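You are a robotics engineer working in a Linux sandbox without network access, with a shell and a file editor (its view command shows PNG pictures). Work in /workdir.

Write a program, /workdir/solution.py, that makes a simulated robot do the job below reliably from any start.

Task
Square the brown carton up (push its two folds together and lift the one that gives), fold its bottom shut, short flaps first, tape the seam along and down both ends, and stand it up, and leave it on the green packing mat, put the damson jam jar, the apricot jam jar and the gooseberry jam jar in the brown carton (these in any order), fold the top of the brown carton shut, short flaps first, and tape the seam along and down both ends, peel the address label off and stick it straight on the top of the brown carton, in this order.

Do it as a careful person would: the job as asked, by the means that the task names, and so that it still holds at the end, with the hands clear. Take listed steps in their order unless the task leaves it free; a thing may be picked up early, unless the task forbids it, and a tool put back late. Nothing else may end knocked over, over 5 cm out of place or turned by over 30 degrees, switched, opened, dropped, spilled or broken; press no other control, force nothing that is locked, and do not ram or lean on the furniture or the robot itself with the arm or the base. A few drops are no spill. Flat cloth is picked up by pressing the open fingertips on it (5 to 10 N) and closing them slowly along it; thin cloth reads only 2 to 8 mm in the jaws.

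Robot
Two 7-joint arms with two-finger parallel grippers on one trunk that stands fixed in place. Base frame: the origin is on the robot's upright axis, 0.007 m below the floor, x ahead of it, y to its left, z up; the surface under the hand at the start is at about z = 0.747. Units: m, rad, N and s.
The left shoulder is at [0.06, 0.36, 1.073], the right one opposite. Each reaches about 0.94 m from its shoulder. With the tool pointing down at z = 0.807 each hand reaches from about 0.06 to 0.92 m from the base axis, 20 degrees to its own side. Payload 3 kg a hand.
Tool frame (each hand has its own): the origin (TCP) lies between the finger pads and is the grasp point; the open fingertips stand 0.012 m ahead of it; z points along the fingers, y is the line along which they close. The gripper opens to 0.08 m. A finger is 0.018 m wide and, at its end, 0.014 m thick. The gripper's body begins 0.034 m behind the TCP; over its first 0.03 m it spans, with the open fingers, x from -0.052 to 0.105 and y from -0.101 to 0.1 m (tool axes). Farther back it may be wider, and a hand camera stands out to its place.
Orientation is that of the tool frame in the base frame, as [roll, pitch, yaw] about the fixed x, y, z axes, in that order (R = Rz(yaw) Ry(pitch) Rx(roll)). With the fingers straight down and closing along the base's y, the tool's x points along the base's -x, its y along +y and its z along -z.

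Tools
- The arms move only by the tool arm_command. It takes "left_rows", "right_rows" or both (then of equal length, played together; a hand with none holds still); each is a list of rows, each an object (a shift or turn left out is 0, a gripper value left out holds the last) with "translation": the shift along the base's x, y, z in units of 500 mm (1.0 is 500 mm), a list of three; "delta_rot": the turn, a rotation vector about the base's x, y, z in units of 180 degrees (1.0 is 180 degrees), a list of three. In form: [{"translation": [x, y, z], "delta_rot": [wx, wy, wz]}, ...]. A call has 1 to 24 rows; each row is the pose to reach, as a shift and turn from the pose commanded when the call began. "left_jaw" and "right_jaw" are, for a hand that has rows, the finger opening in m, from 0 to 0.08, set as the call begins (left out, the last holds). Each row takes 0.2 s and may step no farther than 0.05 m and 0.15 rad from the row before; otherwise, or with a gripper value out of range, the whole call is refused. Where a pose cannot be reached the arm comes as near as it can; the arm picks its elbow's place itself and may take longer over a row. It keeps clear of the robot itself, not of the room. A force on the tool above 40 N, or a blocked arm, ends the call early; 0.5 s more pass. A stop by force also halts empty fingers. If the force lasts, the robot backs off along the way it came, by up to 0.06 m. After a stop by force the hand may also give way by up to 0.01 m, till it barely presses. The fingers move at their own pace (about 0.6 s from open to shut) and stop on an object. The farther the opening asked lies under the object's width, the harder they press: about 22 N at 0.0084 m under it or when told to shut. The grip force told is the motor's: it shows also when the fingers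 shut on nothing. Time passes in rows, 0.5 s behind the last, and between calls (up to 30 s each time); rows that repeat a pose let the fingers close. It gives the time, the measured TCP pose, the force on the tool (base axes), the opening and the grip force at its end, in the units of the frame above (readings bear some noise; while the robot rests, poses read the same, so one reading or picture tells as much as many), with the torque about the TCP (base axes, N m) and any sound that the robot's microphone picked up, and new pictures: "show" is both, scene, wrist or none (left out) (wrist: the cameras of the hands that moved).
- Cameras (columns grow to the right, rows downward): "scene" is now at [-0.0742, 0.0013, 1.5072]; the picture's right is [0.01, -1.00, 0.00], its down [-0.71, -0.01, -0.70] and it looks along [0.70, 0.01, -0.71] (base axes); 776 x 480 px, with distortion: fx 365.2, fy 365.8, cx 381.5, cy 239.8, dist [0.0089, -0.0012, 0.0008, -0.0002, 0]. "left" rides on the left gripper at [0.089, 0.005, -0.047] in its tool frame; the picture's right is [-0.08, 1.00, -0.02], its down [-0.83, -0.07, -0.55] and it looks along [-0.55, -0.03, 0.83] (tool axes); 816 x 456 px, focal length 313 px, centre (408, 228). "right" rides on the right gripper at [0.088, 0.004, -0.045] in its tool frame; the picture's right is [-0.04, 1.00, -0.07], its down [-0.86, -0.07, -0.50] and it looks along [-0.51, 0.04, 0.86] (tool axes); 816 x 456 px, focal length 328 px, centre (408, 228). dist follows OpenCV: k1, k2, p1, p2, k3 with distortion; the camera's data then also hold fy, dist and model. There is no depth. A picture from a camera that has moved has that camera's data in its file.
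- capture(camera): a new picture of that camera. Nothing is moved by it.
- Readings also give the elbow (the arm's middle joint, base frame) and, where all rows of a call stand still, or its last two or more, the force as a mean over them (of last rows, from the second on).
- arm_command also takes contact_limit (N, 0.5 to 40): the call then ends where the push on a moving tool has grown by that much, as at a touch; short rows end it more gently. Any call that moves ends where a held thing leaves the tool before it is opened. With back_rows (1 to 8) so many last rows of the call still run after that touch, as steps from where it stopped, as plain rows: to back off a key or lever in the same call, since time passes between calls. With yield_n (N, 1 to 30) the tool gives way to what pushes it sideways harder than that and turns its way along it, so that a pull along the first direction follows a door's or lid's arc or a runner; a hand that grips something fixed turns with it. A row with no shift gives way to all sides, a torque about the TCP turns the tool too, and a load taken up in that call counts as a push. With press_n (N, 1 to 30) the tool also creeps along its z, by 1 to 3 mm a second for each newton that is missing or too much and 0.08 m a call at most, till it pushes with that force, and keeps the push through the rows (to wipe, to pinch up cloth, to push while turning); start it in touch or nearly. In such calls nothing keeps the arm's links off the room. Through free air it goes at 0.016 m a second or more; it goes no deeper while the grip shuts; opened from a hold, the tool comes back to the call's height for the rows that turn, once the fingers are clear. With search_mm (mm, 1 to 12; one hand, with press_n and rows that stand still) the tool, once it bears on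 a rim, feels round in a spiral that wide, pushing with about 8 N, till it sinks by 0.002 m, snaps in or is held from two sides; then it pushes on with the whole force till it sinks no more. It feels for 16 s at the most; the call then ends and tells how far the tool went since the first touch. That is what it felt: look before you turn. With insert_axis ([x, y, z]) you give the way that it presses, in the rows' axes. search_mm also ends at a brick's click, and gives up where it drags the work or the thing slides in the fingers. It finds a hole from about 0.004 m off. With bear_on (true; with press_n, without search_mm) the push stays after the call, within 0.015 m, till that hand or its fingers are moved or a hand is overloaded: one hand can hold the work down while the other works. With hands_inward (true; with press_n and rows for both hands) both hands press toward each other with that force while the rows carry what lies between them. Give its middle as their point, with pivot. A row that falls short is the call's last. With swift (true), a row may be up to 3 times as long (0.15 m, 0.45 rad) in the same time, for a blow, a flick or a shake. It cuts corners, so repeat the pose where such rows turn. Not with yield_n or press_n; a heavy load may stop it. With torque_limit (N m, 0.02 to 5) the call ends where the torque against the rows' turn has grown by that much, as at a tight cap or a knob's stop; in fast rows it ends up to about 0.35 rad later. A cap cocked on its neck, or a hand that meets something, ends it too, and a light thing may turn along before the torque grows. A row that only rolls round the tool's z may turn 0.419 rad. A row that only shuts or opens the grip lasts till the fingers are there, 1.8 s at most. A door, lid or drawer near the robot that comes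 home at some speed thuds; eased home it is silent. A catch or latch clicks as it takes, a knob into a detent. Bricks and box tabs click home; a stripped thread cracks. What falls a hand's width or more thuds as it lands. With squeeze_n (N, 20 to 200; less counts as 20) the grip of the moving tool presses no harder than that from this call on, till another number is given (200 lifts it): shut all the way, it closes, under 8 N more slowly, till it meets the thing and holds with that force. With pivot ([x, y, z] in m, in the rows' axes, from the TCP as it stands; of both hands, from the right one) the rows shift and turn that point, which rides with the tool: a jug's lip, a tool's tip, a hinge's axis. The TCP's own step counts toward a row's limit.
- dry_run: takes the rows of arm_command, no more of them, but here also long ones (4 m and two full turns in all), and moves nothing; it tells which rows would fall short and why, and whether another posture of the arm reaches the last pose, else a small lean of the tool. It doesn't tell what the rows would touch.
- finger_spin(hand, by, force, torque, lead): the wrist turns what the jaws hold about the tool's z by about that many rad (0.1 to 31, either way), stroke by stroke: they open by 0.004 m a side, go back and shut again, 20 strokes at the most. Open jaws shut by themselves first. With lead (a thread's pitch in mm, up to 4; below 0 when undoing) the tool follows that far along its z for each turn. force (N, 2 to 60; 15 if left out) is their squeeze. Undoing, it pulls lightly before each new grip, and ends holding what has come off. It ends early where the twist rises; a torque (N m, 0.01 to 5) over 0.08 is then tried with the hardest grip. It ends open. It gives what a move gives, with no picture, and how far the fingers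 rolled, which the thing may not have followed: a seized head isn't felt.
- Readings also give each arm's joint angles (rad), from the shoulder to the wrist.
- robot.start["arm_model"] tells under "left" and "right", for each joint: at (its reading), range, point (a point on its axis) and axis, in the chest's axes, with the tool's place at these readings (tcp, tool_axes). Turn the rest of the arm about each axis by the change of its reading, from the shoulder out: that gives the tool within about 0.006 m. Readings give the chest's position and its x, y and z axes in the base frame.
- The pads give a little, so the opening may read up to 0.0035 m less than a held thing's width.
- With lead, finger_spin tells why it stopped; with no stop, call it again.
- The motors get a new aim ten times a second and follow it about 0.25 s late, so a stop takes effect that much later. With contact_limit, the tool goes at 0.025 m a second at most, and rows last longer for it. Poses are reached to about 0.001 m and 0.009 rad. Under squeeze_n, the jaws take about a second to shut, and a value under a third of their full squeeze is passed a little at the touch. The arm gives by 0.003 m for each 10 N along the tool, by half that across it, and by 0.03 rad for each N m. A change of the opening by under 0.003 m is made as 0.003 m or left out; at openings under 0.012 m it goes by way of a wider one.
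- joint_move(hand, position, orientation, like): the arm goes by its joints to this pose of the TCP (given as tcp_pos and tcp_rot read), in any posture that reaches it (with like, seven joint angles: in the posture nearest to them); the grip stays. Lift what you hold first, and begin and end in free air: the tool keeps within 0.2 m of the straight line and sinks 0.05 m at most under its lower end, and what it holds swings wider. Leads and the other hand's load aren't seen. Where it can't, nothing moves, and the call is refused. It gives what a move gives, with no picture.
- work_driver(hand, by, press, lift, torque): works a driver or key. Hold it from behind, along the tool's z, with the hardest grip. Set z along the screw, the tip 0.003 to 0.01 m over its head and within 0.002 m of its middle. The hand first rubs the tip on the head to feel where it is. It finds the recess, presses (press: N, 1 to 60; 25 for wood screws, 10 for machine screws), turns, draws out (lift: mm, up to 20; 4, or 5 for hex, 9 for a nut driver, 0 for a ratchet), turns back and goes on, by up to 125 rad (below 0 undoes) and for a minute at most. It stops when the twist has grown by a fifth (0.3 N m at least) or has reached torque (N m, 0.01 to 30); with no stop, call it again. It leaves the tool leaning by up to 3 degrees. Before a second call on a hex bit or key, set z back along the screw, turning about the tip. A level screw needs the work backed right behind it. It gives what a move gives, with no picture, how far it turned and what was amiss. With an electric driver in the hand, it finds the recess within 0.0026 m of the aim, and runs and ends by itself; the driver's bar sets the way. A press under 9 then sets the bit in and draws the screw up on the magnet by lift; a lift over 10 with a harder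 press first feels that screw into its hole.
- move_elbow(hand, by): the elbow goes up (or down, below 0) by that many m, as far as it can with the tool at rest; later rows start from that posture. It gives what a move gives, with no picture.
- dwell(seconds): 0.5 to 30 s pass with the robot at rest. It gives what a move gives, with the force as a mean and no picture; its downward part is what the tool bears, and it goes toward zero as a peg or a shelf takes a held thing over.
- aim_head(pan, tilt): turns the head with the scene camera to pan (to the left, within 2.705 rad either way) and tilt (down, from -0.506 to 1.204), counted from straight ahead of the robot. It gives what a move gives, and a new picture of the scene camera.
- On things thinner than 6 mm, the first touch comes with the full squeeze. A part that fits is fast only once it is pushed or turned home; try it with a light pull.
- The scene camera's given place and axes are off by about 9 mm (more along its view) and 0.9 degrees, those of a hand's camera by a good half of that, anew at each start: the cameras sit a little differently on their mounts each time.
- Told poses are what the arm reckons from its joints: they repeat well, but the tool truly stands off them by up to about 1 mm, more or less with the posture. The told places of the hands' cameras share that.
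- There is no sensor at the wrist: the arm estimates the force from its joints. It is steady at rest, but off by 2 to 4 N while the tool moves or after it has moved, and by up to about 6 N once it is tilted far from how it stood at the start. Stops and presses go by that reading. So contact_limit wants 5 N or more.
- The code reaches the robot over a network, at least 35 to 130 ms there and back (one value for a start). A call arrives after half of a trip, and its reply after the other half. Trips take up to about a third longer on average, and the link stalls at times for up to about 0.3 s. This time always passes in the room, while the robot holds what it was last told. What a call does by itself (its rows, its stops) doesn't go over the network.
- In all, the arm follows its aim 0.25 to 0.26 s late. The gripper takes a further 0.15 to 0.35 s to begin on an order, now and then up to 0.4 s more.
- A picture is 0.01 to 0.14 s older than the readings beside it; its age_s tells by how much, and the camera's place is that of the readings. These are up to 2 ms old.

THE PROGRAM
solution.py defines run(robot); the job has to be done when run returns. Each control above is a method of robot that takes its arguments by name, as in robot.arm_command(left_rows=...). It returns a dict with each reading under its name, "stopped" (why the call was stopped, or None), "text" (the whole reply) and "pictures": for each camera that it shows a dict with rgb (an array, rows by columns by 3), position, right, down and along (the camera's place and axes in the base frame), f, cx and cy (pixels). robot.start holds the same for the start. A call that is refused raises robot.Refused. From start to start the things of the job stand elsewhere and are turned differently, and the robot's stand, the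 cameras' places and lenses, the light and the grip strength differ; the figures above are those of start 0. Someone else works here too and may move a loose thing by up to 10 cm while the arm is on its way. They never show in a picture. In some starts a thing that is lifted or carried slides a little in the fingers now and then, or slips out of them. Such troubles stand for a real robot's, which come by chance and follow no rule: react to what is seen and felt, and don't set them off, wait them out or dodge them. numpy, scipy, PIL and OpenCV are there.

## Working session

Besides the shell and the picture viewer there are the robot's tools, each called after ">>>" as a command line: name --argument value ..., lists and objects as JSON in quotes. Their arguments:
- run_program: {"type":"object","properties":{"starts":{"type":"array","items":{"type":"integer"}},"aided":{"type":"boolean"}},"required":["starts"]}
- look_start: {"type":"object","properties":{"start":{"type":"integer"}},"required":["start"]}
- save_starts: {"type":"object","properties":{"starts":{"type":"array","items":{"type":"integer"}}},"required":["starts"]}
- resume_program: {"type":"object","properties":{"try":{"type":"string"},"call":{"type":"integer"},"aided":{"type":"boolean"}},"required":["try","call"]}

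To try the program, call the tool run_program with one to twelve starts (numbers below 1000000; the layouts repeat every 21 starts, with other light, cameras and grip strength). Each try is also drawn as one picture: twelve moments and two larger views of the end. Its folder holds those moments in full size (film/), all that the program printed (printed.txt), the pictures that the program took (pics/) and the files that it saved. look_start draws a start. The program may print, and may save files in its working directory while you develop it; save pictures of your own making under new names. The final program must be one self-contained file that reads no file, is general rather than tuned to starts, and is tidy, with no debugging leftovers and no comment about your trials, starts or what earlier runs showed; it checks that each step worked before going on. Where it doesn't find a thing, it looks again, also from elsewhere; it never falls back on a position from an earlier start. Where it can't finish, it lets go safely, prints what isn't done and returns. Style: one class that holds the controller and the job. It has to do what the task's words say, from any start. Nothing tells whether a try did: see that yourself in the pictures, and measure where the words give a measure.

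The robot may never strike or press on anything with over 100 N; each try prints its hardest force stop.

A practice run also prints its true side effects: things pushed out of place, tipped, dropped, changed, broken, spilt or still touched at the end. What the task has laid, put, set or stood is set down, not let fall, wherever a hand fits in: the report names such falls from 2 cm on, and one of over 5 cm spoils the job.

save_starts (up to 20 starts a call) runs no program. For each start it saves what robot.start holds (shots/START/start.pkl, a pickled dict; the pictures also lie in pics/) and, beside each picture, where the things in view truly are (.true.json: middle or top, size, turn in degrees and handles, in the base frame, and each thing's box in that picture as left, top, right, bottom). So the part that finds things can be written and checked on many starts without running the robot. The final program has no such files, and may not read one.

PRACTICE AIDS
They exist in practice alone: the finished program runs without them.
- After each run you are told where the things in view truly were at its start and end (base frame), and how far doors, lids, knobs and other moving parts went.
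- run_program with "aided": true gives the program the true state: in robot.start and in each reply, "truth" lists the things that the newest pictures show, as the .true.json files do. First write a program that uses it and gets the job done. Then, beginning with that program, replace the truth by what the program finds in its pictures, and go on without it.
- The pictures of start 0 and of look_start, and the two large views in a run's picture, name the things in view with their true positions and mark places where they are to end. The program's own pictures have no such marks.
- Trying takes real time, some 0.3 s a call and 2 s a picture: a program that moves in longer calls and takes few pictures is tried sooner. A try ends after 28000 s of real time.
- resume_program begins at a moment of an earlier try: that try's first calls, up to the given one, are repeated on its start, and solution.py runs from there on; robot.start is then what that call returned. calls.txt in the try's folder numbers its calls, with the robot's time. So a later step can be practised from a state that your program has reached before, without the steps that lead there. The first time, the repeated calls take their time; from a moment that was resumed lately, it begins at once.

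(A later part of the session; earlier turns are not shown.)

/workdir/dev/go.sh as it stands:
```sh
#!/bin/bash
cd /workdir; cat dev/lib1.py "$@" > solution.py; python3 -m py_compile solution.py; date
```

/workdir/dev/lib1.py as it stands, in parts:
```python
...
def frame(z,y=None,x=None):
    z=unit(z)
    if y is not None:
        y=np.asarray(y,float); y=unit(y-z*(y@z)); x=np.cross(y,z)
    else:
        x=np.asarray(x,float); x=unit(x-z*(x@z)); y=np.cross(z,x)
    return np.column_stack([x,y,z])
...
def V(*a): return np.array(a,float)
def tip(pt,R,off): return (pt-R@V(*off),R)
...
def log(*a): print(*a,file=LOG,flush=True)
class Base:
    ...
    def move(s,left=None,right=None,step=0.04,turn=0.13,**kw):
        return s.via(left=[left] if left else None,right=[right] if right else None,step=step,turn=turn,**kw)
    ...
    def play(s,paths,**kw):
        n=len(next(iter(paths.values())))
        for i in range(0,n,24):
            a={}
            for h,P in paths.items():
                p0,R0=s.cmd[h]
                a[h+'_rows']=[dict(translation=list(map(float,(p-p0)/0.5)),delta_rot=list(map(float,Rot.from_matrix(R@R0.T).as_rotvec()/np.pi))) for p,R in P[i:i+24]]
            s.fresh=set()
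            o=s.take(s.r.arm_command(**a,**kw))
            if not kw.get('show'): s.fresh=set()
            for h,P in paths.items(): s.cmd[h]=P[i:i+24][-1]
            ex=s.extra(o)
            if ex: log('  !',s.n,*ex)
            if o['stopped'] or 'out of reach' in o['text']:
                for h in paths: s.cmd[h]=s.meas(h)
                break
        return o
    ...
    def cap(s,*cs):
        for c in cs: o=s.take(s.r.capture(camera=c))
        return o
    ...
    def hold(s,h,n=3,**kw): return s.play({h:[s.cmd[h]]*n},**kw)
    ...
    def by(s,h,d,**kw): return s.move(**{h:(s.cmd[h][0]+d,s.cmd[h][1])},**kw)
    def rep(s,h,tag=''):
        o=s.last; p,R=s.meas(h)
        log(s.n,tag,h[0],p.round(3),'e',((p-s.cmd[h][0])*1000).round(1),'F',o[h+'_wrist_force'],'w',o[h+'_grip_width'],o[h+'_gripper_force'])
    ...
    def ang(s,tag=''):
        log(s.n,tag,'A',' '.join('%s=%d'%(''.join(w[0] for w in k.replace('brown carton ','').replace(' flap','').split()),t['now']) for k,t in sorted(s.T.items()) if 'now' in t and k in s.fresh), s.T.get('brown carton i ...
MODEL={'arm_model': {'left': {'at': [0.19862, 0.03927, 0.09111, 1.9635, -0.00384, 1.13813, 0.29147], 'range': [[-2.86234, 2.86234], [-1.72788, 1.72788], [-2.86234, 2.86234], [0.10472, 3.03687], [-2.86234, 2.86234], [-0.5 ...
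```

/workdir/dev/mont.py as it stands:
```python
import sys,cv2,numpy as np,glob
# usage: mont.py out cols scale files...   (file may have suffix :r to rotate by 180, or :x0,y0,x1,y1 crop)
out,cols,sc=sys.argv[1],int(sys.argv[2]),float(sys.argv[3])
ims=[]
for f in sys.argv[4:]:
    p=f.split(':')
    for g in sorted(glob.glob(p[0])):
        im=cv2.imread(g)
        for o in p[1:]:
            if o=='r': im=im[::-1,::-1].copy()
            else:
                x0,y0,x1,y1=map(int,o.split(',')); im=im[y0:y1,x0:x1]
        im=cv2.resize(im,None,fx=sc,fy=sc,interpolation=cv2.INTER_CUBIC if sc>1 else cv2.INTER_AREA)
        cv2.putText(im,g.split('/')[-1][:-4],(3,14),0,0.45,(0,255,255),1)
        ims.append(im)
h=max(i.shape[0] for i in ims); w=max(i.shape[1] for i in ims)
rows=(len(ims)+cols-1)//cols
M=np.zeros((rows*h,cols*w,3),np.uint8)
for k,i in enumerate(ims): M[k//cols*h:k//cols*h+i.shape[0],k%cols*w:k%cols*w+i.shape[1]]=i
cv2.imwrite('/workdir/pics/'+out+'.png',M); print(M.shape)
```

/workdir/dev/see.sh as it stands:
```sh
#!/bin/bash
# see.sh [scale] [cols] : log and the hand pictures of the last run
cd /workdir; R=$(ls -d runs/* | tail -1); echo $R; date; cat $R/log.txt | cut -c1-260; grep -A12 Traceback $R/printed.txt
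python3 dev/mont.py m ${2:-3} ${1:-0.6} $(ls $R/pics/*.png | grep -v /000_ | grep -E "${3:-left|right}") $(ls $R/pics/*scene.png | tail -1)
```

```bash
cd /workdir; dev/see.sh; ls runs/006*
```

```text
runs/006_start21
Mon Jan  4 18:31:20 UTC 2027
3 apricot r [ 0.553 -0.331  0.803] e [-0.2 -0.1  0.2] F [1.7, 1.3, 1.7] w 0.0408 35.4
5 apricot r [ 0.53  -0.66   0.813] e [-0.3 -0.1 -0.2] F [1.8, 2.3, -1.5] w 0.0408 34.7
10 gooseberry r [ 0.771 -0.297  0.803] e [-0.4 -0.2 -0.2] F [1.0, 1.6, 0.5] w 0.041 35.4
12 gooseberry r [ 0.6   -0.66   0.814] e [-0.4  0.   0.1] F [0.7, 2.3, 0.0] w 0.041 34.6
17 damson r [ 0.518 -0.104  0.803] e [0.2 0.1 0.2] F [1.3, 2.8, 1.3] w 0.0408 34.9
19 damson r [ 0.67  -0.66   0.813] e [-0.2  0.3 -0.4] F [1.2, 2.1, -0.8] w 0.0408 35.3
  ! 25 stopped in row 5 (right hand): the force on the tool changed by as much as was asked; the commanded pose now lies on the row's line, as far along as the tool got
25 press r [ 0.732 -0.087  0.772] e [0. 0. 0.] F [3.0, 1.2, 2.8] w 0.0798 0.0
26  r [ 0.732 -0.087  0.772] e [0. 0. 0.] F [2.8, 1.3, 3.0] w 0.0798 0.2
28  r [ 0.732 -0.087  0.772] e [0.1 0.  1.9] F [1.7, 0.9, 6.2] w 0.0798 0.0
29 dragged r [ 0.66  -0.11   0.772] e [0.1 0.3 2. ] F [2.4, 3.0, 4.8] w 0.0798 0.6
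31  A bb=0 bt=0 bw=178 fb=0 ft=0 lb=0 lt=0 lw=2 rb=0 [0.636, -0.032, 0.82] -93.0
  jm right [ 0.09  0.38  0.01  2.   -0.01  0.76 -1.41] [ 0.06  0.38  0.04  2.   -0.02  0.77 -1.4 ]
  jm left [ 0.41  0.58 -0.    1.67  0.    0.89 -1.22] [ 0.39  0.58  0.03  1.67 -0.03  0.89 -1.2 ]
34 down l [0.684 0.09  0.76 ] e [-0.1  0.9 -0.2] F [1.3, 0.5, -0.1] w 0.05 0.1
34  r [ 0.664 -0.298  0.76 ] e [0.1 0.3 0.3] F [2.1, 1.6, 0.8] w 0.0498 0.0
35  A bb=0 bt=0 bw=178 fb=0 ft=0 lb=0 lt=0 lw=2 [0.636, -0.032, 0.82] -93.0
36 touch l [0.683 0.076 0.76 ] e [-0.3  0.4  0. ] F [1.4, 2.4, -0.8] w 0.05 0.0
36  r [ 0.665 -0.286  0.76 ] e [ 0.  -0.3  0.1] F [2.0, 0.8, 1.2] w 0.0498 0.0
37  A bb=0 bt=0 bw=178 fb=0 ft=0 lb=0 lt=0 lw=2 [0.636, -0.032, 0.82] -93.0
38 push l [0.684 0.076 0.76 ] e [-0.2  0.6  0. ] F [1.5, 2.4, -0.8] w 0.05 0.1
38  r [ 0.665 -0.281  0.76 ] e [ 0.2 -0.4  0. ] F [0.3, 0.7, 1.8] w 0.0498 0.0
39  A bb=0 bt=0 bw=178 fb=0 ft=0 lb=0 lt=0 lw=2 [0.635, -0.03, 0.82] -93.0
42 arc10 l [0.684 0.076 0.76 ] e [-0.2  0.6  0.1] F [0.9, 2.4, -1.3] w 0.05 0.1
42  r [ 0.665 -0.279  0.78 ] e [-0.   0.1 -1. ] F [1.5, 1.5, 0.5] w 0.0498 0.1
43  A bb=0 bt=0 bw=178 lb=0 lt=0 lw=2 rb=0 rt=0 rw=2 [0.635, -0.03, 0.82] -93.0
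45 arc30 l [0.684 0.076 0.76 ] e [-0.2  0.6  0. ] F [0.9, 2.1, -1.1] w 0.05 0.1
45  r [ 0.666 -0.262  0.821] e [ 0.3  0.4 -0.6] F [1.0, 0.3, -0.3] w 0.0498 0.0
46  A bb=0 bt=0 bw=178 lb=0 lt=0 lw=2 rb=0 rt=0 rw=2 [0.635, -0.03, 0.82] -93.0
48 arc55 l [0.684 0.076 0.76 ] e [-0.2  0.6  0. ] F [1.2, 2.2, -1.3] w 0.05 0.0
48  r [ 0.669 -0.221  0.858] e [ 0.6  0.1 -0.9] F [1.2, 0.3, 1.9] w 0.0498 0.0
49  A bw=178 fb=0 ft=0 lb=0 lt=0 lw=2 rb=0 rt=0 rw=2 [0.635, -0.03, 0.82] -93.0
(864, 1470, 3)
calls.txt
film
film.png
hist.pkl
log.txt
pics
printed.txt
solution.py
```

View /workdir/pics/m.png

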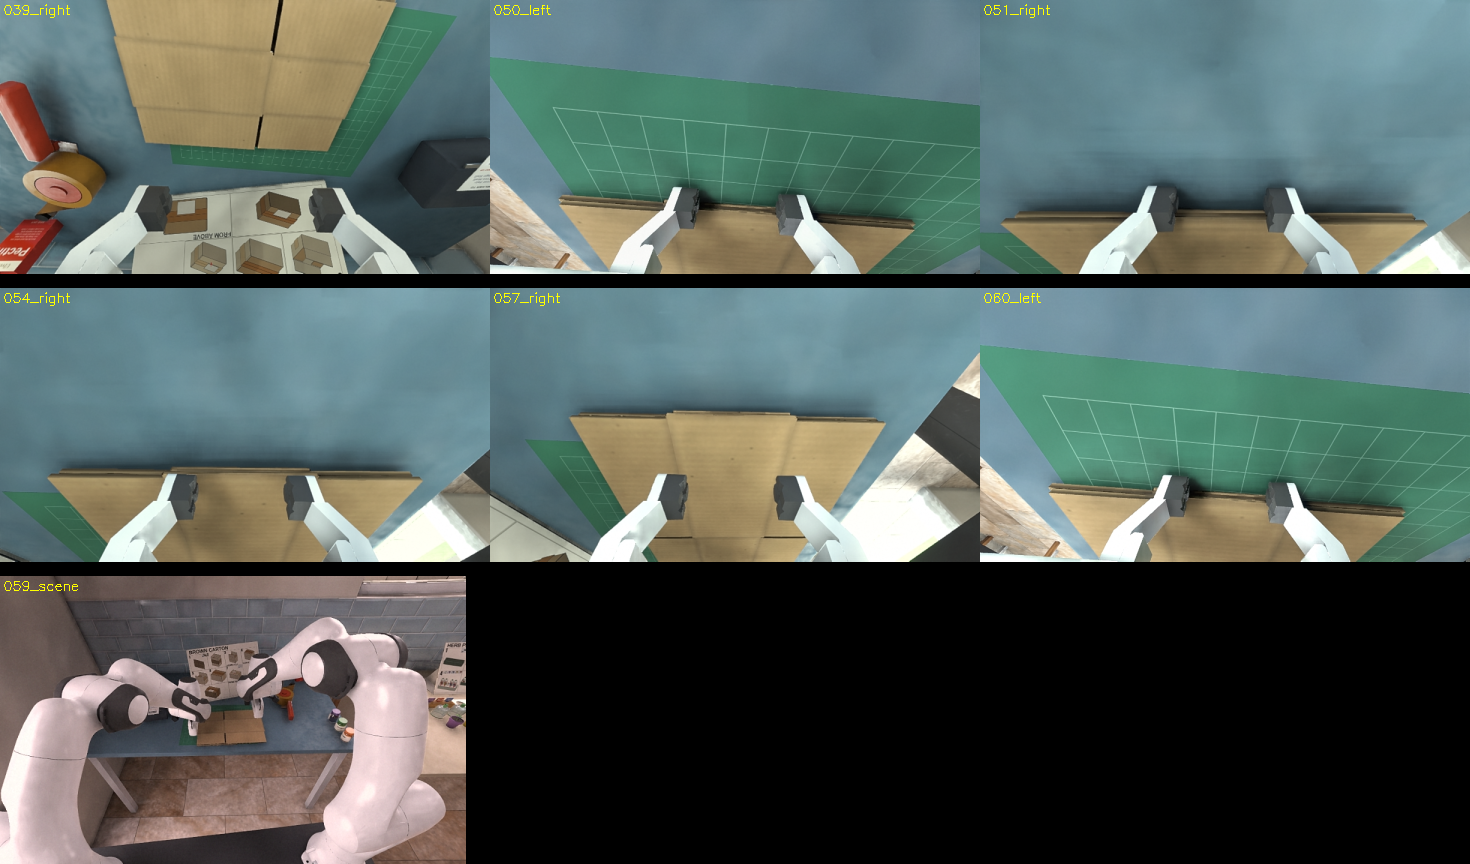

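```bash
cd /workdir; cat > dev/e4.py <<'EOF'
def run(robot):
    log(robot.start.keys())
    s=Base(robot); s.cap('scene'); zt=s.T['green packing mat']['top'][2]
    c=s.T['brown carton inside']; yaw=(c['yaw']+90)*D; a=V(np.cos(yaw),np.sin(yaw),0); l=np.cross(Z,a)
    for i in range(4):
        s.by('right',0.002*l); s.hold('right'); s.rep('right'); s.rep('left')
    s.cap('scene'); s.ang()
    p0,R=s.cmd['right']
    def arc(t0,t1):
        Rr=[]
        for t in np.arange(t0+2.5,t1+0.1,2.5)*D:
            Rr.append((p0+l*0.14*(1-np.cos(t))+Z*(0.14*np.sin(t)-0.02*min(1,t/1.2)),R))
        s.play(dict(right=Rr)); s.rep('right'); s.rep('left'); s.cap('right'); s.ang()
    arc(0,10); arc(10,30); arc(30,55);  s.cap('left','scene')
EOF
dev/go.sh dev/e4.py
```

```text
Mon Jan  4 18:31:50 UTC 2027
```

>>> resume_program --try "006_start21" --call 38 --aided true

```text
start 21: the program ran to its end; ended at 83 s after 18 calls; force stops 1, the hardest at 43 N; side effects: the hand isn't clear of jam carton; picture: runs/007_start21/film.png
truly, at the start (base frame, m): brown carton middle [0.743, -0.018, 0.749], turned -99.0 degrees; green packing mat top [0.713, -0.044, 0.747], turned -95.0 degrees; damson jam jar middle [0.518, -0.104, 0.779], turned 65.0 degrees; brown carton inside top [0.701, -0.011, 0.82], turned -99.0 degrees; apricot jam jar middle [0.553, -0.331, 0.779], turned 151.0 degrees; gooseberry jam jar middle [0.771, -0.297, 0.779], turned -94.0 degrees; address label middle [0.778, 0.288, 0.822], turned -85.0 degrees; brown carton left bottom flap middle [0.669, 0.025, 0.755], turned to 0.0 degrees (shut 90.0, open 0.0); brown carton right bottom flap middle [0.636, -0.173, 0.751], turned to -0.0 degrees (shut 90.0, open 0.0); label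 feeder middle [0.818, 0.292, 0.784], turned -85.0 degrees; brown carton back bottom flap middle [0.637, -0.142, 0.757], turned to 0.0 degrees (shut 90.0, open 0.0); brown carton front bottom flap middle [0.66, -0.004, 0.749], turned to 0.0 degrees (shut 90.0, open 0.0); brown carton right wall middle [0.715, -0.186, 0.751], turned to 2.0 degrees (shut 90.0, open 0.0); brown carton left wall middle [0.748, 0.012, 0.755], turned to 2.0 degrees (shut 90.0, open 0.0); brown carton back wall middle [0.72, -0.156, 0.757], turned to 178.0 degrees (shut 90.0, open 0.0); red tape gun middle [0.828, -0.441, 0.776], turned -13.0 degrees
truly, at the end (base frame, m): brown carton middle [0.68, -0.015, 0.749], turned -93.0 degrees; green packing mat top [0.713, -0.044, 0.747], turned -95.0 degrees; damson jam jar middle [0.671, -0.659, 0.779], turned 65.0 degrees; brown carton inside top [0.638, -0.013, 0.82], turned -93.0 degrees; apricot jam jar middle [0.53, -0.66, 0.779], turned 151.0 degrees; gooseberry jam jar middle [0.6, -0.66, 0.779], turned -94.0 degrees; address label middle [0.778, 0.288, 0.822], turned -85.0 degrees; brown carton left wall middle [0.682, 0.015, 0.755], turned to 2.0 degrees (shut 90.0, open 0.0); brown carton left top flap middle [0.762, 0.011, 0.755], turned to 0.2 degrees (shut 90.0, open 0.0); brown carton left bottom flap middle [0.602, 0.019, 0.755], turned to 0.2 degrees (shut 90.0, open 0.0); brown carton right wall middle [0.671, -0.185, 0.751], turned to 2.0 degrees (shut 90.0, open 0.0); brown carton back wall middle [0.673, -0.155, 0.757], turned to 178.0 degrees (shut 90.0, open 0.0); brown carton front top flap middle [0.764, -0.02, 0.749], turned to -0.0 degrees (shut 90.0, open 0.0); brown carton front bottom flap middle [0.597, -0.011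, 0.749], turned to -0.0 degrees (shut 90.0, open 0.0); brown carton right top flap middle [0.751, -0.189, 0.751], turned to 0.0 degrees (shut 90.0, open 0.0); brown carton right bottom flap middle [0.592, -0.181, 0.751], turned to 0.0 degrees (shut 90.0, open 0.0)
truly, parts that move: brown carton left bottom flap turns from 90 (shut) to 0 (open) degrees: 0 at the start, 0 to 0.2 on the way, 0.2 at the end; brown carton right bottom flap turns from 90 (shut) to 0 (open) degrees: -0 at the start, -0 to -0 on the way, 0 at the end; brown carton back bottom flap turns from 90 (shut) to 0 (open) degrees: 0 at the start, 0 to 0 on the way, 0 at the end; brown carton front bottom flap turns from 90 (shut) to 0 (open) degrees: 0 at the start, 0 to 0 on the way, -0 at the end; brown carton right wall turns from 90 (shut) to 0 (open) degrees: 2 at the start, 2 to 2 on the way, 2 at the end; brown carton left wall turns from 90 (shut) to 0 (open) degrees: 2 at the start, 2 to 2 on the way, 2 at the end; brown carton back wall turns from 90 (shut) to 0 (open) degrees: 178 at the start, 178 to 178 on the way, 178 at the end; brown carton back top flap turns from 90 (shut) to 0 (open) degrees: 0 at the start, 0 to 0 on the way, 0 at the end
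```

```bash
cd /workdir; dev/see.sh
```

```text
runs/007_start21
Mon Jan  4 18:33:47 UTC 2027
dict_keys(['stopped', 'text', 't', 'left_tcp_pos', 'left_tcp_rot', 'left_wrist_force', 'left_moment', 'left_grip_width', 'left_gripper_force', 'left_joint angles', 'left_elbow', 'right_tcp_pos', 'right_tcp_rot', 'right_wrist_force', 'right_moment', 'right_grip
3  r [ 0.665 -0.28   0.76 ] e [ 0.2 -0.7  0.3] F [0.6, -1.7, 3.1] w 0.0498 0.0
3  l [0.683 0.077 0.76 ] e [-0.1  0.7  0. ] F [1.3, 4.6, -0.5] w 0.05 0.5
5  r [ 0.666 -0.279  0.76 ] e [ 0.4 -1.5  0.4] F [0.4, -2.8, 2.8] w 0.0498 0.1
5  l [0.684 0.078 0.76 ] e [ 0.2  1.7 -0.1] F [1.5, 6.7, -0.6] w 0.05 0.0
7  r [ 0.665 -0.278  0.76 ] e [-0.2 -2.3  0.5] F [0.1, -5.6, 2.2] w 0.0498 0.1
7  l [0.684 0.079 0.76 ] e [0.9 2.8 0. ] F [0.1, 9.0, -0.5] w 0.05 0.4
9  r [ 0.666 -0.277  0.76 ] e [ 0.3 -3.5  0.4] F [0.9, -6.7, 3.0] w 0.0498 0.0
9  l [0.684 0.08  0.76 ] e [ 1.   3.8 -0.2] F [0.6, 10.4, 0.0] w 0.05 0.3
10  A bb=0 bt=0 bw=178 ft=0 lb=0 lt=0 lw=2 rb=0 rw=2 [0.636, -0.026, 0.82] -93.0
11  r [ 0.666 -0.275  0.781] e [ 0.4 -3.9 -0.1] F [2.1, -7.4, -0.9] w 0.0498 0.0
11  l [0.685 0.081 0.76 ] e [ 1.7  4.8 -0.3] F [1.2, 12.0, -0.4] w 0.05 0.1
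12  A bt=0 bw=178 ft=0 lb=0 lt=0 lw=2 rb=0 rt=0 rw=2 [0.636, -0.021, 0.826] -93.0
13  r [ 0.667 -0.265  0.822] e [  1. -10.   1.] F [-2.3, -20.0, 3.2] w 0.0498 0.2
13  l [0.686 0.086 0.759] e [ 2.7  9.9 -0.6] F [2.2, 19.4, 0.4] w 0.05 0.1
14  A bw=178 fb=0 ft=0 lb=0 lt=0 lw=2 rb=0 rt=0 rw=2 [0.637, -0.006, 0.837] -93.0
  ! 15 stopped in row 8 (right hand): the force on the tool passed its limit at 43 N (the readings are from after the stop); the commanded pose is now the measured one
15  r [ 0.669 -0.248  0.852] e [0. 0. 0.] F [0.8, 2.5, 0.4] w 0.0498 0.0
15  l [0.688 0.094 0.76 ] e [ 4.1 17.4 -0.4] F [-0.3, 0.1, 0.1] w 0.05 0.1
16  A bw=178 fb=0 ft=0 lb=0 lt=0 lw=2 rb=0 rt=0 rw=2 [0.638, -0.013, 0.82] -93.0
(576, 1470, 3)
```

View /workdir/pics/m.png

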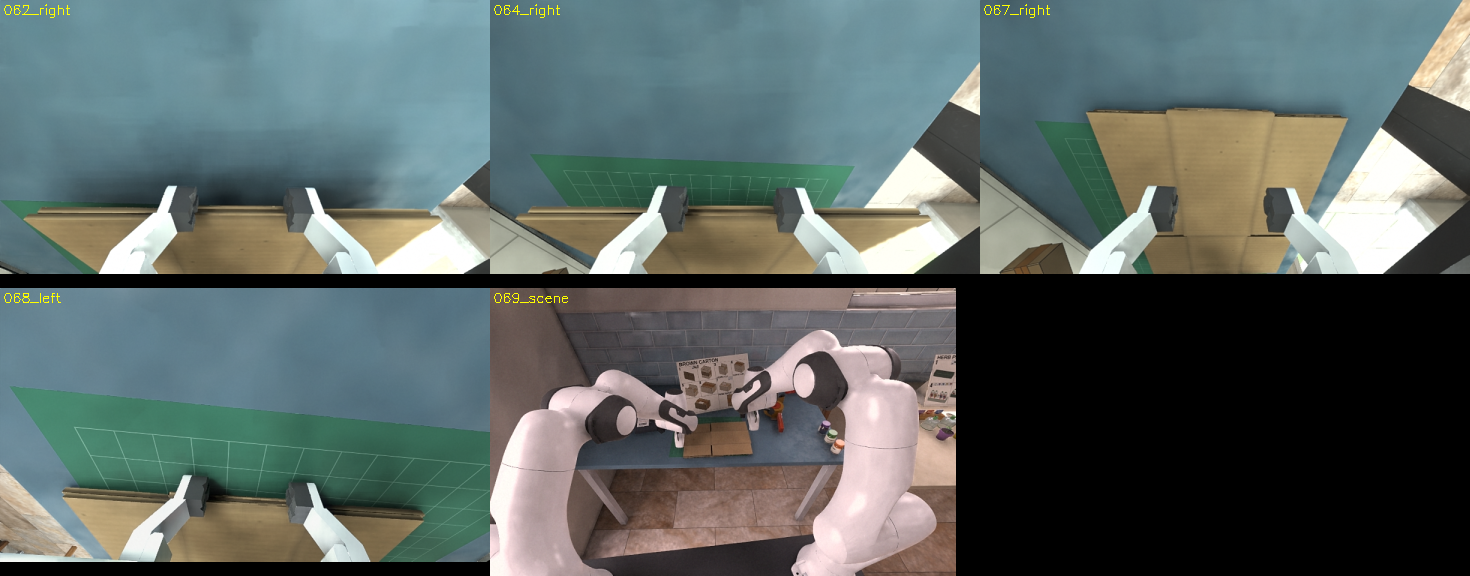

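```bash
cd /workdir; sed -i "s/for h in paths: s.cmd\[h\]=s.meas(h)/for h in (('left','right') if 'passed its limit' in o['text'] else paths): s.cmd[h]=s.meas(h)/; s/'%s=%d'%/'%s=%g'%/" dev/lib1.py; cat > dev/e4.py <<'EOF'
def run(robot):
    s=Base(robot); s.cap('scene'); zt=s.T['green packing mat']['top'][2]
    c=s.T['brown carton inside']; yaw=(c['yaw']+90)*D; a=V(np.cos(yaw),np.sin(yaw),0); l=np.cross(Z,a)
    O=V(*c['top'][:2],zt)+0.042*a
    def P(x,y,z): return O+a*x+l*y+Z*z
    def RL(t): return frame(-Z*np.cos(t)-l*np.sin(t),x=l)
    def RR(t): return frame(-Z*np.cos(t)+l*np.sin(t),x=-l)
    C=(-0.009,0,0.012)
    def go(yl,hl,yr,hr,**k): s.move(left=tip(P(0,yl,hl),RL(tl*D),C),right=tip(P(0,yr,hr),RR(tr*D),C),step=0.004,**k)
    for tl,tr,hl,hr in[(8,8,0.0035,0.0085),(8,8,0.0025,0.007),(4,4,0.0015,0.006),(8,15,0.0025,0.005),(8,0,0.0025,0.009),(8,8,0.005,0.01)]:
        go(0.106,hl,-0.246,hr); go(0.094,hl,-0.234,hr); s.hold('right'); log(tl,tr,hl,hr); s.rep('left'); s.rep('right')
        go(0.094,hl,-0.2335,hr+0.008); s.cap('right'); s.ang()
        go(0.094,hl,-0.232,hr+0.02); s.rep('right'); s.cap('right'); s.ang()
        go(0.094,hl,-0.234,hr); go(0.106,hl,-0.246,hr); s.cap('left'); s.ang()
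    s.cap('scene')
EOF
dev/go.sh dev/e4.py
```

```text
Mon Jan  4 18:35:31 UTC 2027
```

>>> resume_program --try "006_start21" --call 38 --aided true

```text
start 21: the program ran to its end; ended at 127 s after 62 calls; force stops 0; side effects: the hand isn't clear of jam carton; picture: runs/008_start21/film.png
truly, at the start (base frame, m): brown carton middle [0.743, -0.018, 0.749], turned -99.0 degrees; green packing mat top [0.713, -0.044, 0.747], turned -95.0 degrees; damson jam jar middle [0.518, -0.104, 0.779], turned 65.0 degrees; brown carton inside top [0.701, -0.011, 0.82], turned -99.0 degrees; apricot jam jar middle [0.553, -0.331, 0.779], turned 151.0 degrees; gooseberry jam jar middle [0.771, -0.297, 0.779], turned -94.0 degrees; address label middle [0.778, 0.288, 0.822], turned -85.0 degrees; brown carton left bottom flap middle [0.669, 0.025, 0.755], turned to 0.0 degrees (shut 90.0, open 0.0); brown carton right bottom flap middle [0.636, -0.173, 0.751], turned to -0.0 degrees (shut 90.0, open 0.0); label feeder middle [0.818, 0.292, 0.784], turned -85.0 degrees; brown carton back bottom flap middle [0.637, -0.142, 0.757], turned to 0.0 degrees (shut 90.0, open 0.0); brown carton front bottom flap middle [0.66, -0.004, 0.749], turned to 0.0 degrees (shut 90.0, open 0.0); brown carton right wall middle [0.715, -0.186, 0.751], turned to 2.0 degrees (shut 90.0, open 0.0); brown carton left wall middle [0.748, 0.012, 0.755], turned to 2.0 degrees (shut 90.0, open 0.0); brown carton back wall middle [0.72, -0.156, 0.757], turned to 178.0 degrees (shut 90.0, open 0.0); red tape gun middle [0.828, -0.441, 0.776], turned -13.0 degrees
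truly, at the end (base frame, m): brown carton middle [0.676, -0.032, 0.749], turned -93.0 degrees; green packing mat top [0.713, -0.044, 0.747], turned -95.0 degrees; damson jam jar middle [0.671, -0.659, 0.779], turned 65.0 degrees; brown carton inside top [0.634, -0.03, 0.82], turned -93.0 degrees; apricot jam jar middle [0.53, -0.66, 0.779], turned 151.0 degrees; gooseberry jam jar middle [0.6, -0.66, 0.779], turned -94.0 degrees; address label middle [0.778, 0.288, 0.822], turned -85.0 degrees; brown carton left wall middle [0.678, -0.002, 0.755], turned to 2.0 degrees (shut 90.0, open 0.0); brown carton right wall middle [0.667, -0.202, 0.751], turned to 2.0 degrees (shut 90.0, open 0.0); brown carton back wall middle [0.669, -0.172, 0.757], turned to 178.0 degrees (shut 90.0, open 0.0); brown carton left top flap middle [0.757, -0.006, 0.755], turned to 0.0 degrees (shut 90.0, open 0.0); brown carton right bottom flap middle [0.588, -0.198, 0.751], turned to 0.0 degrees (shut 90.0, open 0.0); brown carton left bottom flap middle [0.598, 0.002, 0.755], turned to 0.0 degrees (shut 90.0, open 0.0); brown carton right top flap middle [0.747, -0.206, 0.751], turned to -0.0 degrees (shut 90.0, open 0.0); brown carton front top flap middle [0.76, -0.037, 0.749], turned to 0.0 degrees (shut 90.0, open 0.0); brown carton back bottom flap middle [0.585, -0.168, 0.757], turned to 0.0 degrees (shut 90.0, open 0.0)
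truly, parts that move: brown carton left bottom flap turns from 90 (shut) to 0 (open) degrees: 0 at the start, 0 to 0 on the way, 0 at the end; brown carton right bottom flap turns from 90 (shut) to 0 (open) degrees: -0 at the start, -0 to -0 on the way, 0 at the end; brown carton back bottom flap turns from 90 (shut) to 0 (open) degrees: 0 at the start, 0 to 0 on the way, 0 at the end; brown carton front bottom flap turns from 90 (shut) to 0 (open) degrees: 0 at the start, 0 to 0 on the way, 0 at the end; brown carton right wall turns from 90 (shut) to 0 (open) degrees: 2 at the start, 2 to 10.5 on the way, 2 at the end; brown carton left wall turns from 90 (shut) to 0 (open) degrees: 2 at the start, 2 to 10.5 on the way, 2 at the end; brown carton back wall turns from 90 (shut) to 0 (open) degrees: 178 at the start, 169.5 to 178 on the way, 178 at the end; brown carton right top flap turns from 90 (shut) to 0 (open) degrees: -0 at the start, -0 to -0 on the way, -0 at the end
```

```bash
cd /workdir; dev/see.sh
```

```text
runs/008_start21
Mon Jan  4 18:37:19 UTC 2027
8 8 0.0035 0.0085
4  l [0.684 0.078 0.761] e [1.6 5.8 0.3] F [1.0, 12.7, -1.1] w 0.05 0.2
4  r [ 0.664 -0.281  0.767] e [-0.1 -5.   0.5] F [0.5, -9.6, 0.4] w 0.0498 0.0
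6  A bb=0 bw=178 ft=0 lb=0 lt=0 lw=2 rb=-0 rt=-0 rw=2 [0.636, -0.028, 0.823] -93.0
7  r [ 0.664 -0.279  0.786] e [-0.  -4.8 -0.3] F [1.9, -9.4, 1.5] w 0.0498 0.1
8  A bb=0 bw=170.2 ft=0 lb=0 lt=0 lw=9.9 rb=-0 rt=-0 rw=9.9 [0.636, -0.029, 0.82] -93.0
11  A bb=0 bw=178 ft=0 lb=0 lt=0 lw=2 rb=-0 rt=-0 rw=2 [0.636, -0.03, 0.82] -93.0
8 8 0.0025 0.007
14  l [0.684 0.077 0.76 ] e [1.7 5.2 0.1] F [2.1, 13.2, -0.2] w 0.05 0.0
14  r [ 0.664 -0.282  0.765] e [-0.  -5.7  0.3] F [-2.1, -11.2, 1.4] w 0.0498 0.1
16  A bb=0 bw=175.4 ft=0 lb=0 lt=0 lw=4.6 rb=-0 rt=-0 rw=4.6 [0.636, -0.03, 0.82] -93.0
17  r [ 0.665 -0.28   0.785] e [ 0.4 -5.5  0.4] F [2.0, -10.8, -1.1] w 0.0498 0.0
18  A bb=0 bw=170.6 ft=0 lb=0 lt=0 lw=9.4 rb=-0 rt=-0 rw=9.4 [0.636, -0.03, 0.82] -93.0
21  A bb=0 bw=178 ft=0 lb=0 lt=0 lw=2 rb=0 rt=-0 rw=2 [0.635, -0.03, 0.82] -93.0
4 4 0.0015 0.006
24  l [0.684 0.077 0.76 ] e [1.6 5.2 0.1] F [0.9, 14.0, 3.6] w 0.05 0.0
24  r [ 0.664 -0.281  0.765] e [ 0.2 -5.6  0.5] F [-0.1, -12.0, 1.9] w 0.0498 0.1
26  A bb=0 bw=178 ft=0 lb=0 lt=0 lw=2 rb=0 rt=-0 rw=2 [0.636, -0.029, 0.822] -93.0
27  r [ 0.664 -0.28   0.785] e [ 0.2 -5.9  0.3] F [1.7, -12.4, 0.4] w 0.0498 0.1
28  A bb=0 bw=170.8 ft=0 lb=0 lt=0 lw=9.2 rb=0 rt=-0 rw=9.2 [0.636, -0.03, 0.82] -93.0
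31  A bb=0 bt=0 bw=178 lb=0 lt=0 lw=2 rb=0 rt=-0 rw=2 [0.635, -0.031, 0.82] -93.0
8 15 0.0025 0.005
34  l [0.684 0.078 0.761] e [1.8 5.4 0.5] F [1.6, 13.3, 0.1] w 0.05 0.1
34  r [ 0.664 -0.283  0.762] e [-0.3 -5.4  0.3] F [0.8, -11.7, -0.3] w 0.05 0.6
36  A bb=0 bw=178 ft=0 lb=0 lt=0 lw=2 rb=0 rt=-0 rw=2 [0.635, -0.028, 0.823] -93.0
37  r [ 0.664 -0.282  0.781] e [ 0.3 -6.4  0.1] F [0.1, -11.0, 0.5] w 0.05 0.1
38  A bb=0 bw=178 ft=0 lb=0 lt=0 lw=2 rb=0 rt=-0 rw=2 [0.636, -0.026, 0.826] -93.0
41  A bb=0 bw=178 ft=0 lb=0 lt=0 lw=2 rb=0 rt=-0 rw=2 [0.635, -0.03, 0.82] -93.0
8 0 0.0025 0.009
44  l [0.684 0.078 0.76 ] e [1.6 5.3 0.3] F [0.6, 14.8, 0.0] w 0.05 0.0
44  r [ 0.664 -0.281  0.768] e [-0.1 -5.7 -0.1] F [0.1, -12.4, -0.2] w 0.0498 0.3
46  A bb=0 bw=175.2 ft=0 lb=0 lt=0 lw=4.8 rb=0 rt=-0 rw=4.8 [0.635, -0.03, 0.82] -93.0
47  r [ 0.664 -0.278  0.788] e [-0.1 -5.6  0.1] F [1.6, -9.8, 1.4] w 0.0498 0.2
48  A bb=0 bw=170.1 ft=0 lb=0 lt=0 lw=9.9 rb=0 rt=-0 rw=9.9 [0.635, -0.03, 0.82] -93.0
51  A bb=0 bw=178 ft=0 lb=0 lt=0 lw=2 rb=0 rt=-0 rw=2 [0.635, -0.03, 0.82] -93.0
8 8 0.005 0.01
54  l [0.684 0.077 0.762] e [ 1.4  5.  -0.7] F [0.1, 12.1, -2.1] w 0.05 0.7
54  r [ 0.664 -0.282  0.768] e [-0.  -5.5 -0. ] F [2.4, -10.1, 1.6] w 0.0498 0.0
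56  A bb=0 bw=174.5 ft=0 lb=0 lt=0 lw=5.5 rb=0 rt=-0 rw=5.5 [0.635, -0.03, 0.82] -93.0
57  r [ 0.665 -0.28   0.788] e [ 0.8 -5.5 -0. ] F [1.1, -11.0, 0.7] w 0.0498 0.0
58  A bb=0 bw=169.5 ft=0 lb=0 lt=0 lw=10.5 rb=0 rt=-0 rw=10.5 [0.635, -0.03, 0.82] -93.0
61  A bb=0 bw=178 ft=0 lb=0 lt=0 lw=2 rb=0 rt=-0 rw=2 [0.634, -0.03, 0.82] -93.0
(2016, 1470, 3)
```

```bash
cd /workdir; cat > dev/e4.py <<'EOF'
def run(robot):
    s=Base(robot); s.cap('scene'); zt=s.T['green packing mat']['top'][2]
    c=s.T['brown carton inside']; yaw=(c['yaw']+90)*D; a=V(np.cos(yaw),np.sin(yaw),0); l=np.cross(Z,a)
    O=V(*c['top'][:2],zt)+0.042*a
    def P(x,y,z): return O+a*x+l*y+Z*z
    def RL(t): return frame(-Z*np.cos(t)-l*np.sin(t),x=l)
    def RR(t): return frame(-Z*np.cos(t)+l*np.sin(t),x=-l)
    C=(-0.009,0,0.012)
    def go(yl,hl,yr,hr,**k): s.move(left=tip(P(0,yl,hl),RL(tl*D),C),right=tip(P(0,yr,hr),RR(tr*D),C),step=0.004,**k)
    tl,tr,hl,hr=(8,4,0.003,0.008)
    go(0.106,hl,-0.246,hr); go(0.094,hl,-0.234,hr)
    def arc(t0,t1):
        Rr=[];Ll=[]
        for t in np.linspace(t0,t1,int(abs(t1-t0)/2)+1)[1:]*D:
            k=min(1,t/0.6)
            Rr.append(tip(P(0,-0.094-0.005*k-0.14*np.cos(t),0.003+0.14*np.sin(t)-0.004*k),RR(tr*D),C))
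            Ll.append(tip(P(0,0.094+0.005*k,hl+0.004*k),RL((8+10*k)*D),C))
        s.play(dict(right=Rr,left=Ll)); s.hold('right'); s.rep('right'); s.rep('left'); s.cap('right'); s.ang(t1)
    arc(2,15); arc(15,40); arc(40,30); arc(30,20); arc(20,60); arc(60,75); s.cap('left','scene'); arc(75,55); arc(55,35); arc(35,15)
    robot.dwell(seconds=10); s.cap('scene'); s.ang()
EOF
dev/go.sh dev/e4.py
```

```text
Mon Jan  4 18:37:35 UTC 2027
```

>>> resume_program --try "006_start21" --call 38 --aided true

```text
start 21: the program ran to its end; ended at 116 s after 34 calls; force stops 0; side effects: jam carton is still touched; jam carton right is still touched; jam carton back is still touched; jam carton left is still touched; picture: runs/009_start21/film.png
truly, at the start (base frame, m): brown carton middle [0.743, -0.018, 0.749], turned -99.0 degrees; green packing mat top [0.713, -0.044, 0.747], turned -95.0 degrees; damson jam jar middle [0.518, -0.104, 0.779], turned 65.0 degrees; brown carton inside top [0.701, -0.011, 0.82], turned -99.0 degrees; apricot jam jar middle [0.553, -0.331, 0.779], turned 151.0 degrees; gooseberry jam jar middle [0.771, -0.297, 0.779], turned -94.0 degrees; address label middle [0.778, 0.288, 0.822], turned -85.0 degrees; brown carton left bottom flap middle [0.669, 0.025, 0.755], turned to 0.0 degrees (shut 90.0, open 0.0); brown carton right bottom flap middle [0.636, -0.173, 0.751], turned to -0.0 degrees (shut 90.0, open 0.0); label feeder middle [0.818, 0.292, 0.784], turned -85.0 degrees; brown carton back bottom flap middle [0.637, -0.142, 0.757], turned to 0.0 degrees (shut 90.0, open 0.0); brown carton front bottom flap middle [0.66, -0.004, 0.749], turned to 0.0 degrees (shut 90.0, open 0.0); brown carton right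 wall middle [0.715, -0.186, 0.751], turned to 2.0 degrees (shut 90.0, open 0.0); brown carton left wall middle [0.748, 0.012, 0.755], turned to 2.0 degrees (shut 90.0, open 0.0); brown carton back wall middle [0.72, -0.156, 0.757], turned to 178.0 degrees (shut 90.0, open 0.0); red tape gun middle [0.828, -0.441, 0.776], turned -13.0 degrees
truly, at the end (base frame, m): brown carton middle [0.676, -0.031, 0.749], turned -93.0 degrees; damson jam jar middle [0.671, -0.659, 0.779], turned 65.0 degrees; brown carton inside top [0.634, -0.029, 0.821], turned -93.0 degrees; apricot jam jar middle [0.53, -0.66, 0.779], turned 151.0 degrees; gooseberry jam jar middle [0.6, -0.66, 0.779], turned -94.0 degrees; address label middle [0.778, 0.288, 0.822], turned -85.0 degrees; brown carton left wall middle [0.678, 0.001, 0.77], turned to 14.4 degrees (shut 90.0, open 0.0); brown carton right wall middle [0.668, -0.2, 0.766], turned to 14.4 degrees (shut 90.0, open 0.0); brown carton back wall middle [0.67, -0.167, 0.787], turned to 165.6 degrees (shut 90.0, open 0.0); brown carton left top flap middle [0.758, -0.003, 0.77], turned to 0.0 degrees (shut 90.0, open 0.0); brown carton left bottom flap middle [0.598, 0.005, 0.77], turned to 0.0 degrees (shut 90.0, open 0.0); brown carton right top flap middle [0.748, -0.203, 0.766], turned to -0.0 degrees (shut 90.0, open 0.0); brown carton right bottom flap middle [0.588, -0.195, 0.766], turned to -0.0 degrees (shut 90.0, open 0.0); brown carton back top flap middle [0.753, -0.171, 0.787], turned to 0.0 degrees (shut 90.0, open 0.0); brown carton front top flap middle [0.76, -0.035, 0.749], turned to 0.2 degrees (shut 90.0, open 0.0); brown carton back bottom flap middle [0.586, -0.163, 0.787], turned to 0.0 degrees (shut 90.0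, open 0.0)
truly, parts that move: brown carton left bottom flap turns from 90 (shut) to 0 (open) degrees: 0 at the start, 0 to 0 on the way, 0 at the end; brown carton right bottom flap turns from 90 (shut) to 0 (open) degrees: -0 at the start, -0 to -0 on the way, -0 at the end; brown carton back bottom flap turns from 90 (shut) to 0 (open) degrees: 0 at the start, 0 to 0 on the way, 0 at the end; brown carton front bottom flap turns from 90 (shut) to 0 (open) degrees: 0 at the start, 0 to 0.1 on the way, 0.1 at the end; brown carton right wall turns from 90 (shut) to 0 (open) degrees: 2 at the start, 2 to 74.4 on the way, 14.4 at the end; brown carton left wall turns from 90 (shut) to 0 (open) degrees: 2 at the start, 2 to 74.4 on the way, 14.4 at the end; brown carton back wall turns from 90 (shut) to 0 (open) degrees: 178 at the start, 105.6 to 178 on the way, 165.6 at the end; brown carton right top flap turns from 90 (shut) to 0 (open) degrees: -0 at the start, -0 to -0 on the way, -0 at the end
```

```bash
cd /workdir; dev/see.sh 0.45 4
```

```text
runs/009_start21
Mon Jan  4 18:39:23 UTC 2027
5  r [ 0.664 -0.277  0.796] e [ 0.1 -4.   0.6] F [0.2, -8.7, 0.4] w 0.0498 0.1
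5  l [0.684 0.08  0.761] e [ 1.9  4.8 -0.5] F [0.8, 10.3, -1.7] w 0.0503 0.9
6 15 A bb=0 bw=171.9 ft=0.1 lb=0 lt=0 lw=8.1 rb=-0 rt=-0 rw=8.1 [0.636, -0.026, 0.825] -93.0
8  r [ 0.666 -0.25   0.848] e [ 0.5 -2.2  1.2] F [1.9, -3.1, 0.8] w 0.0498 0.1
8  l [0.684 0.082 0.762] e [ 1.3  3.  -0.8] F [2.0, 6.0, -3.1] w 0.05 0.7
9 40 A bb=0 bt=0 bw=141.4 lb=0 lt=0 lw=38.6 rb=-0 rt=-0 rw=38.6 [0.634, -0.029, 0.822] -93.0
11  r [ 0.666 -0.263  0.829] e [ 1.  -1.8  1.2] F [-1.4, -2.5, 3.6] w 0.0498 0.1
11  l [0.684 0.081 0.762] e [ 1.2  2.9 -0.5] F [1.6, 6.3, -2.6] w 0.05 0.0
12 30 A bb=0 bt=0 bw=150.9 lb=0 lt=0 lw=29.1 rb=-0 rt=-0 rw=29.1 [0.634, -0.029, 0.822] -93.0
14  r [ 0.665 -0.273  0.808] e [ 0.3 -2.6  1.4] F [0.5, -4.2, 2.1] w 0.0498 0.0
14  l [0.684 0.08  0.761] e [ 1.2  3.7 -0.4] F [0.4, 9.3, -1.7] w 0.05 0.0
15 20 A bb=0 bt=0 bw=160.5 lb=0 lt=0 lw=19.5 rb=-0 rt=-0 rw=19.5 [0.634, -0.03, 0.821] -93.0
17  r [ 0.669 -0.213  0.882] e [ 1.1 -2.   3.6] F [0.5, -5.1, 6.3] w 0.0498 0.0
17  l [0.684 0.082 0.762] e [ 1.5  3.2 -0.7] F [0.7, 9.3, -2.7] w 0.05 0.5
18 60 A bb=0 bt=0 bw=120.2 lb=0 lt=0 lw=59.8 rb=-0 rt=-0 rw=59.8 [0.635, -0.03, 0.822] -93.0
20  r [ 0.671 -0.181  0.896] e [ 1.6 -4.4  3.7] F [1.2, -9.1, 6.9] w 0.0498 0.1
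20  l [0.685 0.085 0.763] e [2.2 5.8 0.2] F [1.3, 13.2, -1.7] w 0.05 0.1
21 75 A bb=0 bt=0 bw=105.7 lb=0 lt=0 lw=74.4 rb=-0 rt=-0 rw=74.4 [0.635, -0.031, 0.823] -93.0
25  r [ 0.668 -0.223  0.876] e [ 1.4 -1.7  4. ] F [1.2, -3.2, 8.5] w 0.0498 0.1
25  l [0.684 0.081 0.762] e [ 1.3  2.4 -0.2] F [2.0, 7.4, -3.5] w 0.05 0.0
26 55 A bb=0 bt=0 bw=124.8 fb=0.1 ft=0.2 lb=0 lt=0 lw=55.3 rb=-0 rt=-0 rw=55.2 [0.635, -0.031, 0.823] -93.0
28  r [ 0.667 -0.258  0.839] e [ 1.5 -2.3  1.7] F [1.2, -4.6, 4.3] w 0.0498 0.1
28  l [0.684 0.081 0.762] e [ 1.   1.9 -0.1] F [1.7, 6.3, -3.0] w 0.05 0.1
29 35 A bb=0 bt=0 bw=145.7 fb=0.1 ft=0.2 lb=0 lt=0 lw=34.3 rb=-0 rt=-0 rw=34.3 [0.635, -0.031, 0.823] -93.0
31  r [ 0.665 -0.276  0.797] e [ 0.9 -3.2  1.5] F [0.5, -6.0, 4.5] w 0.0498 0.1
31  l [0.684 0.079 0.761] e [ 1.2  4.  -0.6] F [1.1, 6.4, 0.4] w 0.05 0.2
32 15 A bb=0 bt=0 bw=165.6 fb=0.1 ft=0.2 lb=0 lt=0 lw=14.4 rb=-0 rt=-0 rw=14.4 [0.635, -0.031, 0.823] -93.0
33  A bb=0 bt=0 bw=165.6 fb=0.1 ft=0.2 lb=0 lt=0 lw=14.4 rb=-0 rt=-0 rw=14.4 [0.634, -0.029, 0.821] -93.0
(648, 1468, 3)
```

View /workdir/pics/m.png

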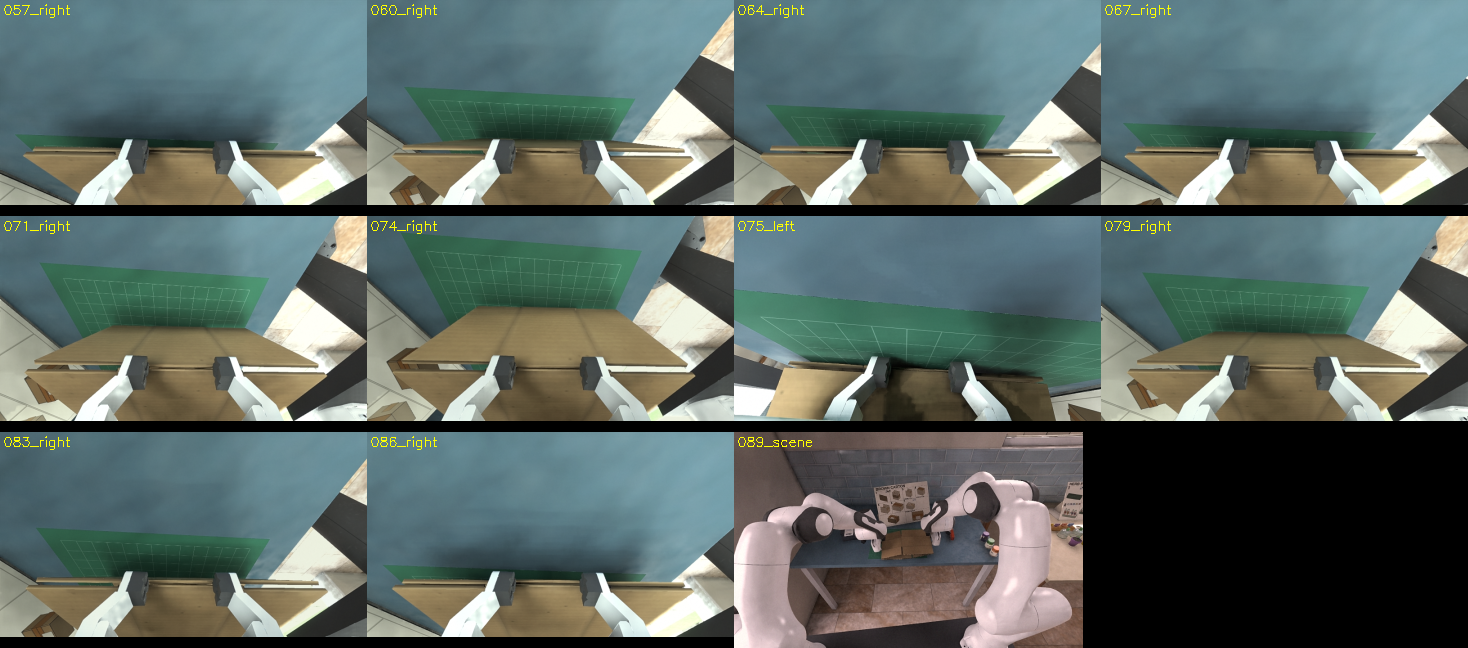

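```bash
cd /workdir; sed -n '36,41p;57,60p' runs/009_start21/calls.txt; cat > dev/e4.py <<'EOF'
def run(robot):
    s=Base(robot); s.cap('scene'); s.ang()
    for i in range(6):
        s.by('right',V(0,-0.012,0),step=0.004); s.cap('right'); s.ang()
    s.by('left',V(0,0.02,0.005),step=0.004); s.cap('scene'); s.ang()
    robot.dwell(seconds=10); s.cap('scene'); s.ang()
    robot.dwell(seconds=30); s.cap('scene'); s.ang()
EOF
dev/go.sh dev/e4.py
```

```text
36 68.2 s arm_command
37 68.3 s capture
38 69.3 s arm_command
39 69.3 s capture
40 70.5 s arm_command
41 71.9 s arm_command
57 92.5 s arm_command
58 93.7 s arm_command
59 93.7 s capture
60 93.8 s capture
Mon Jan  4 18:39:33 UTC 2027
```

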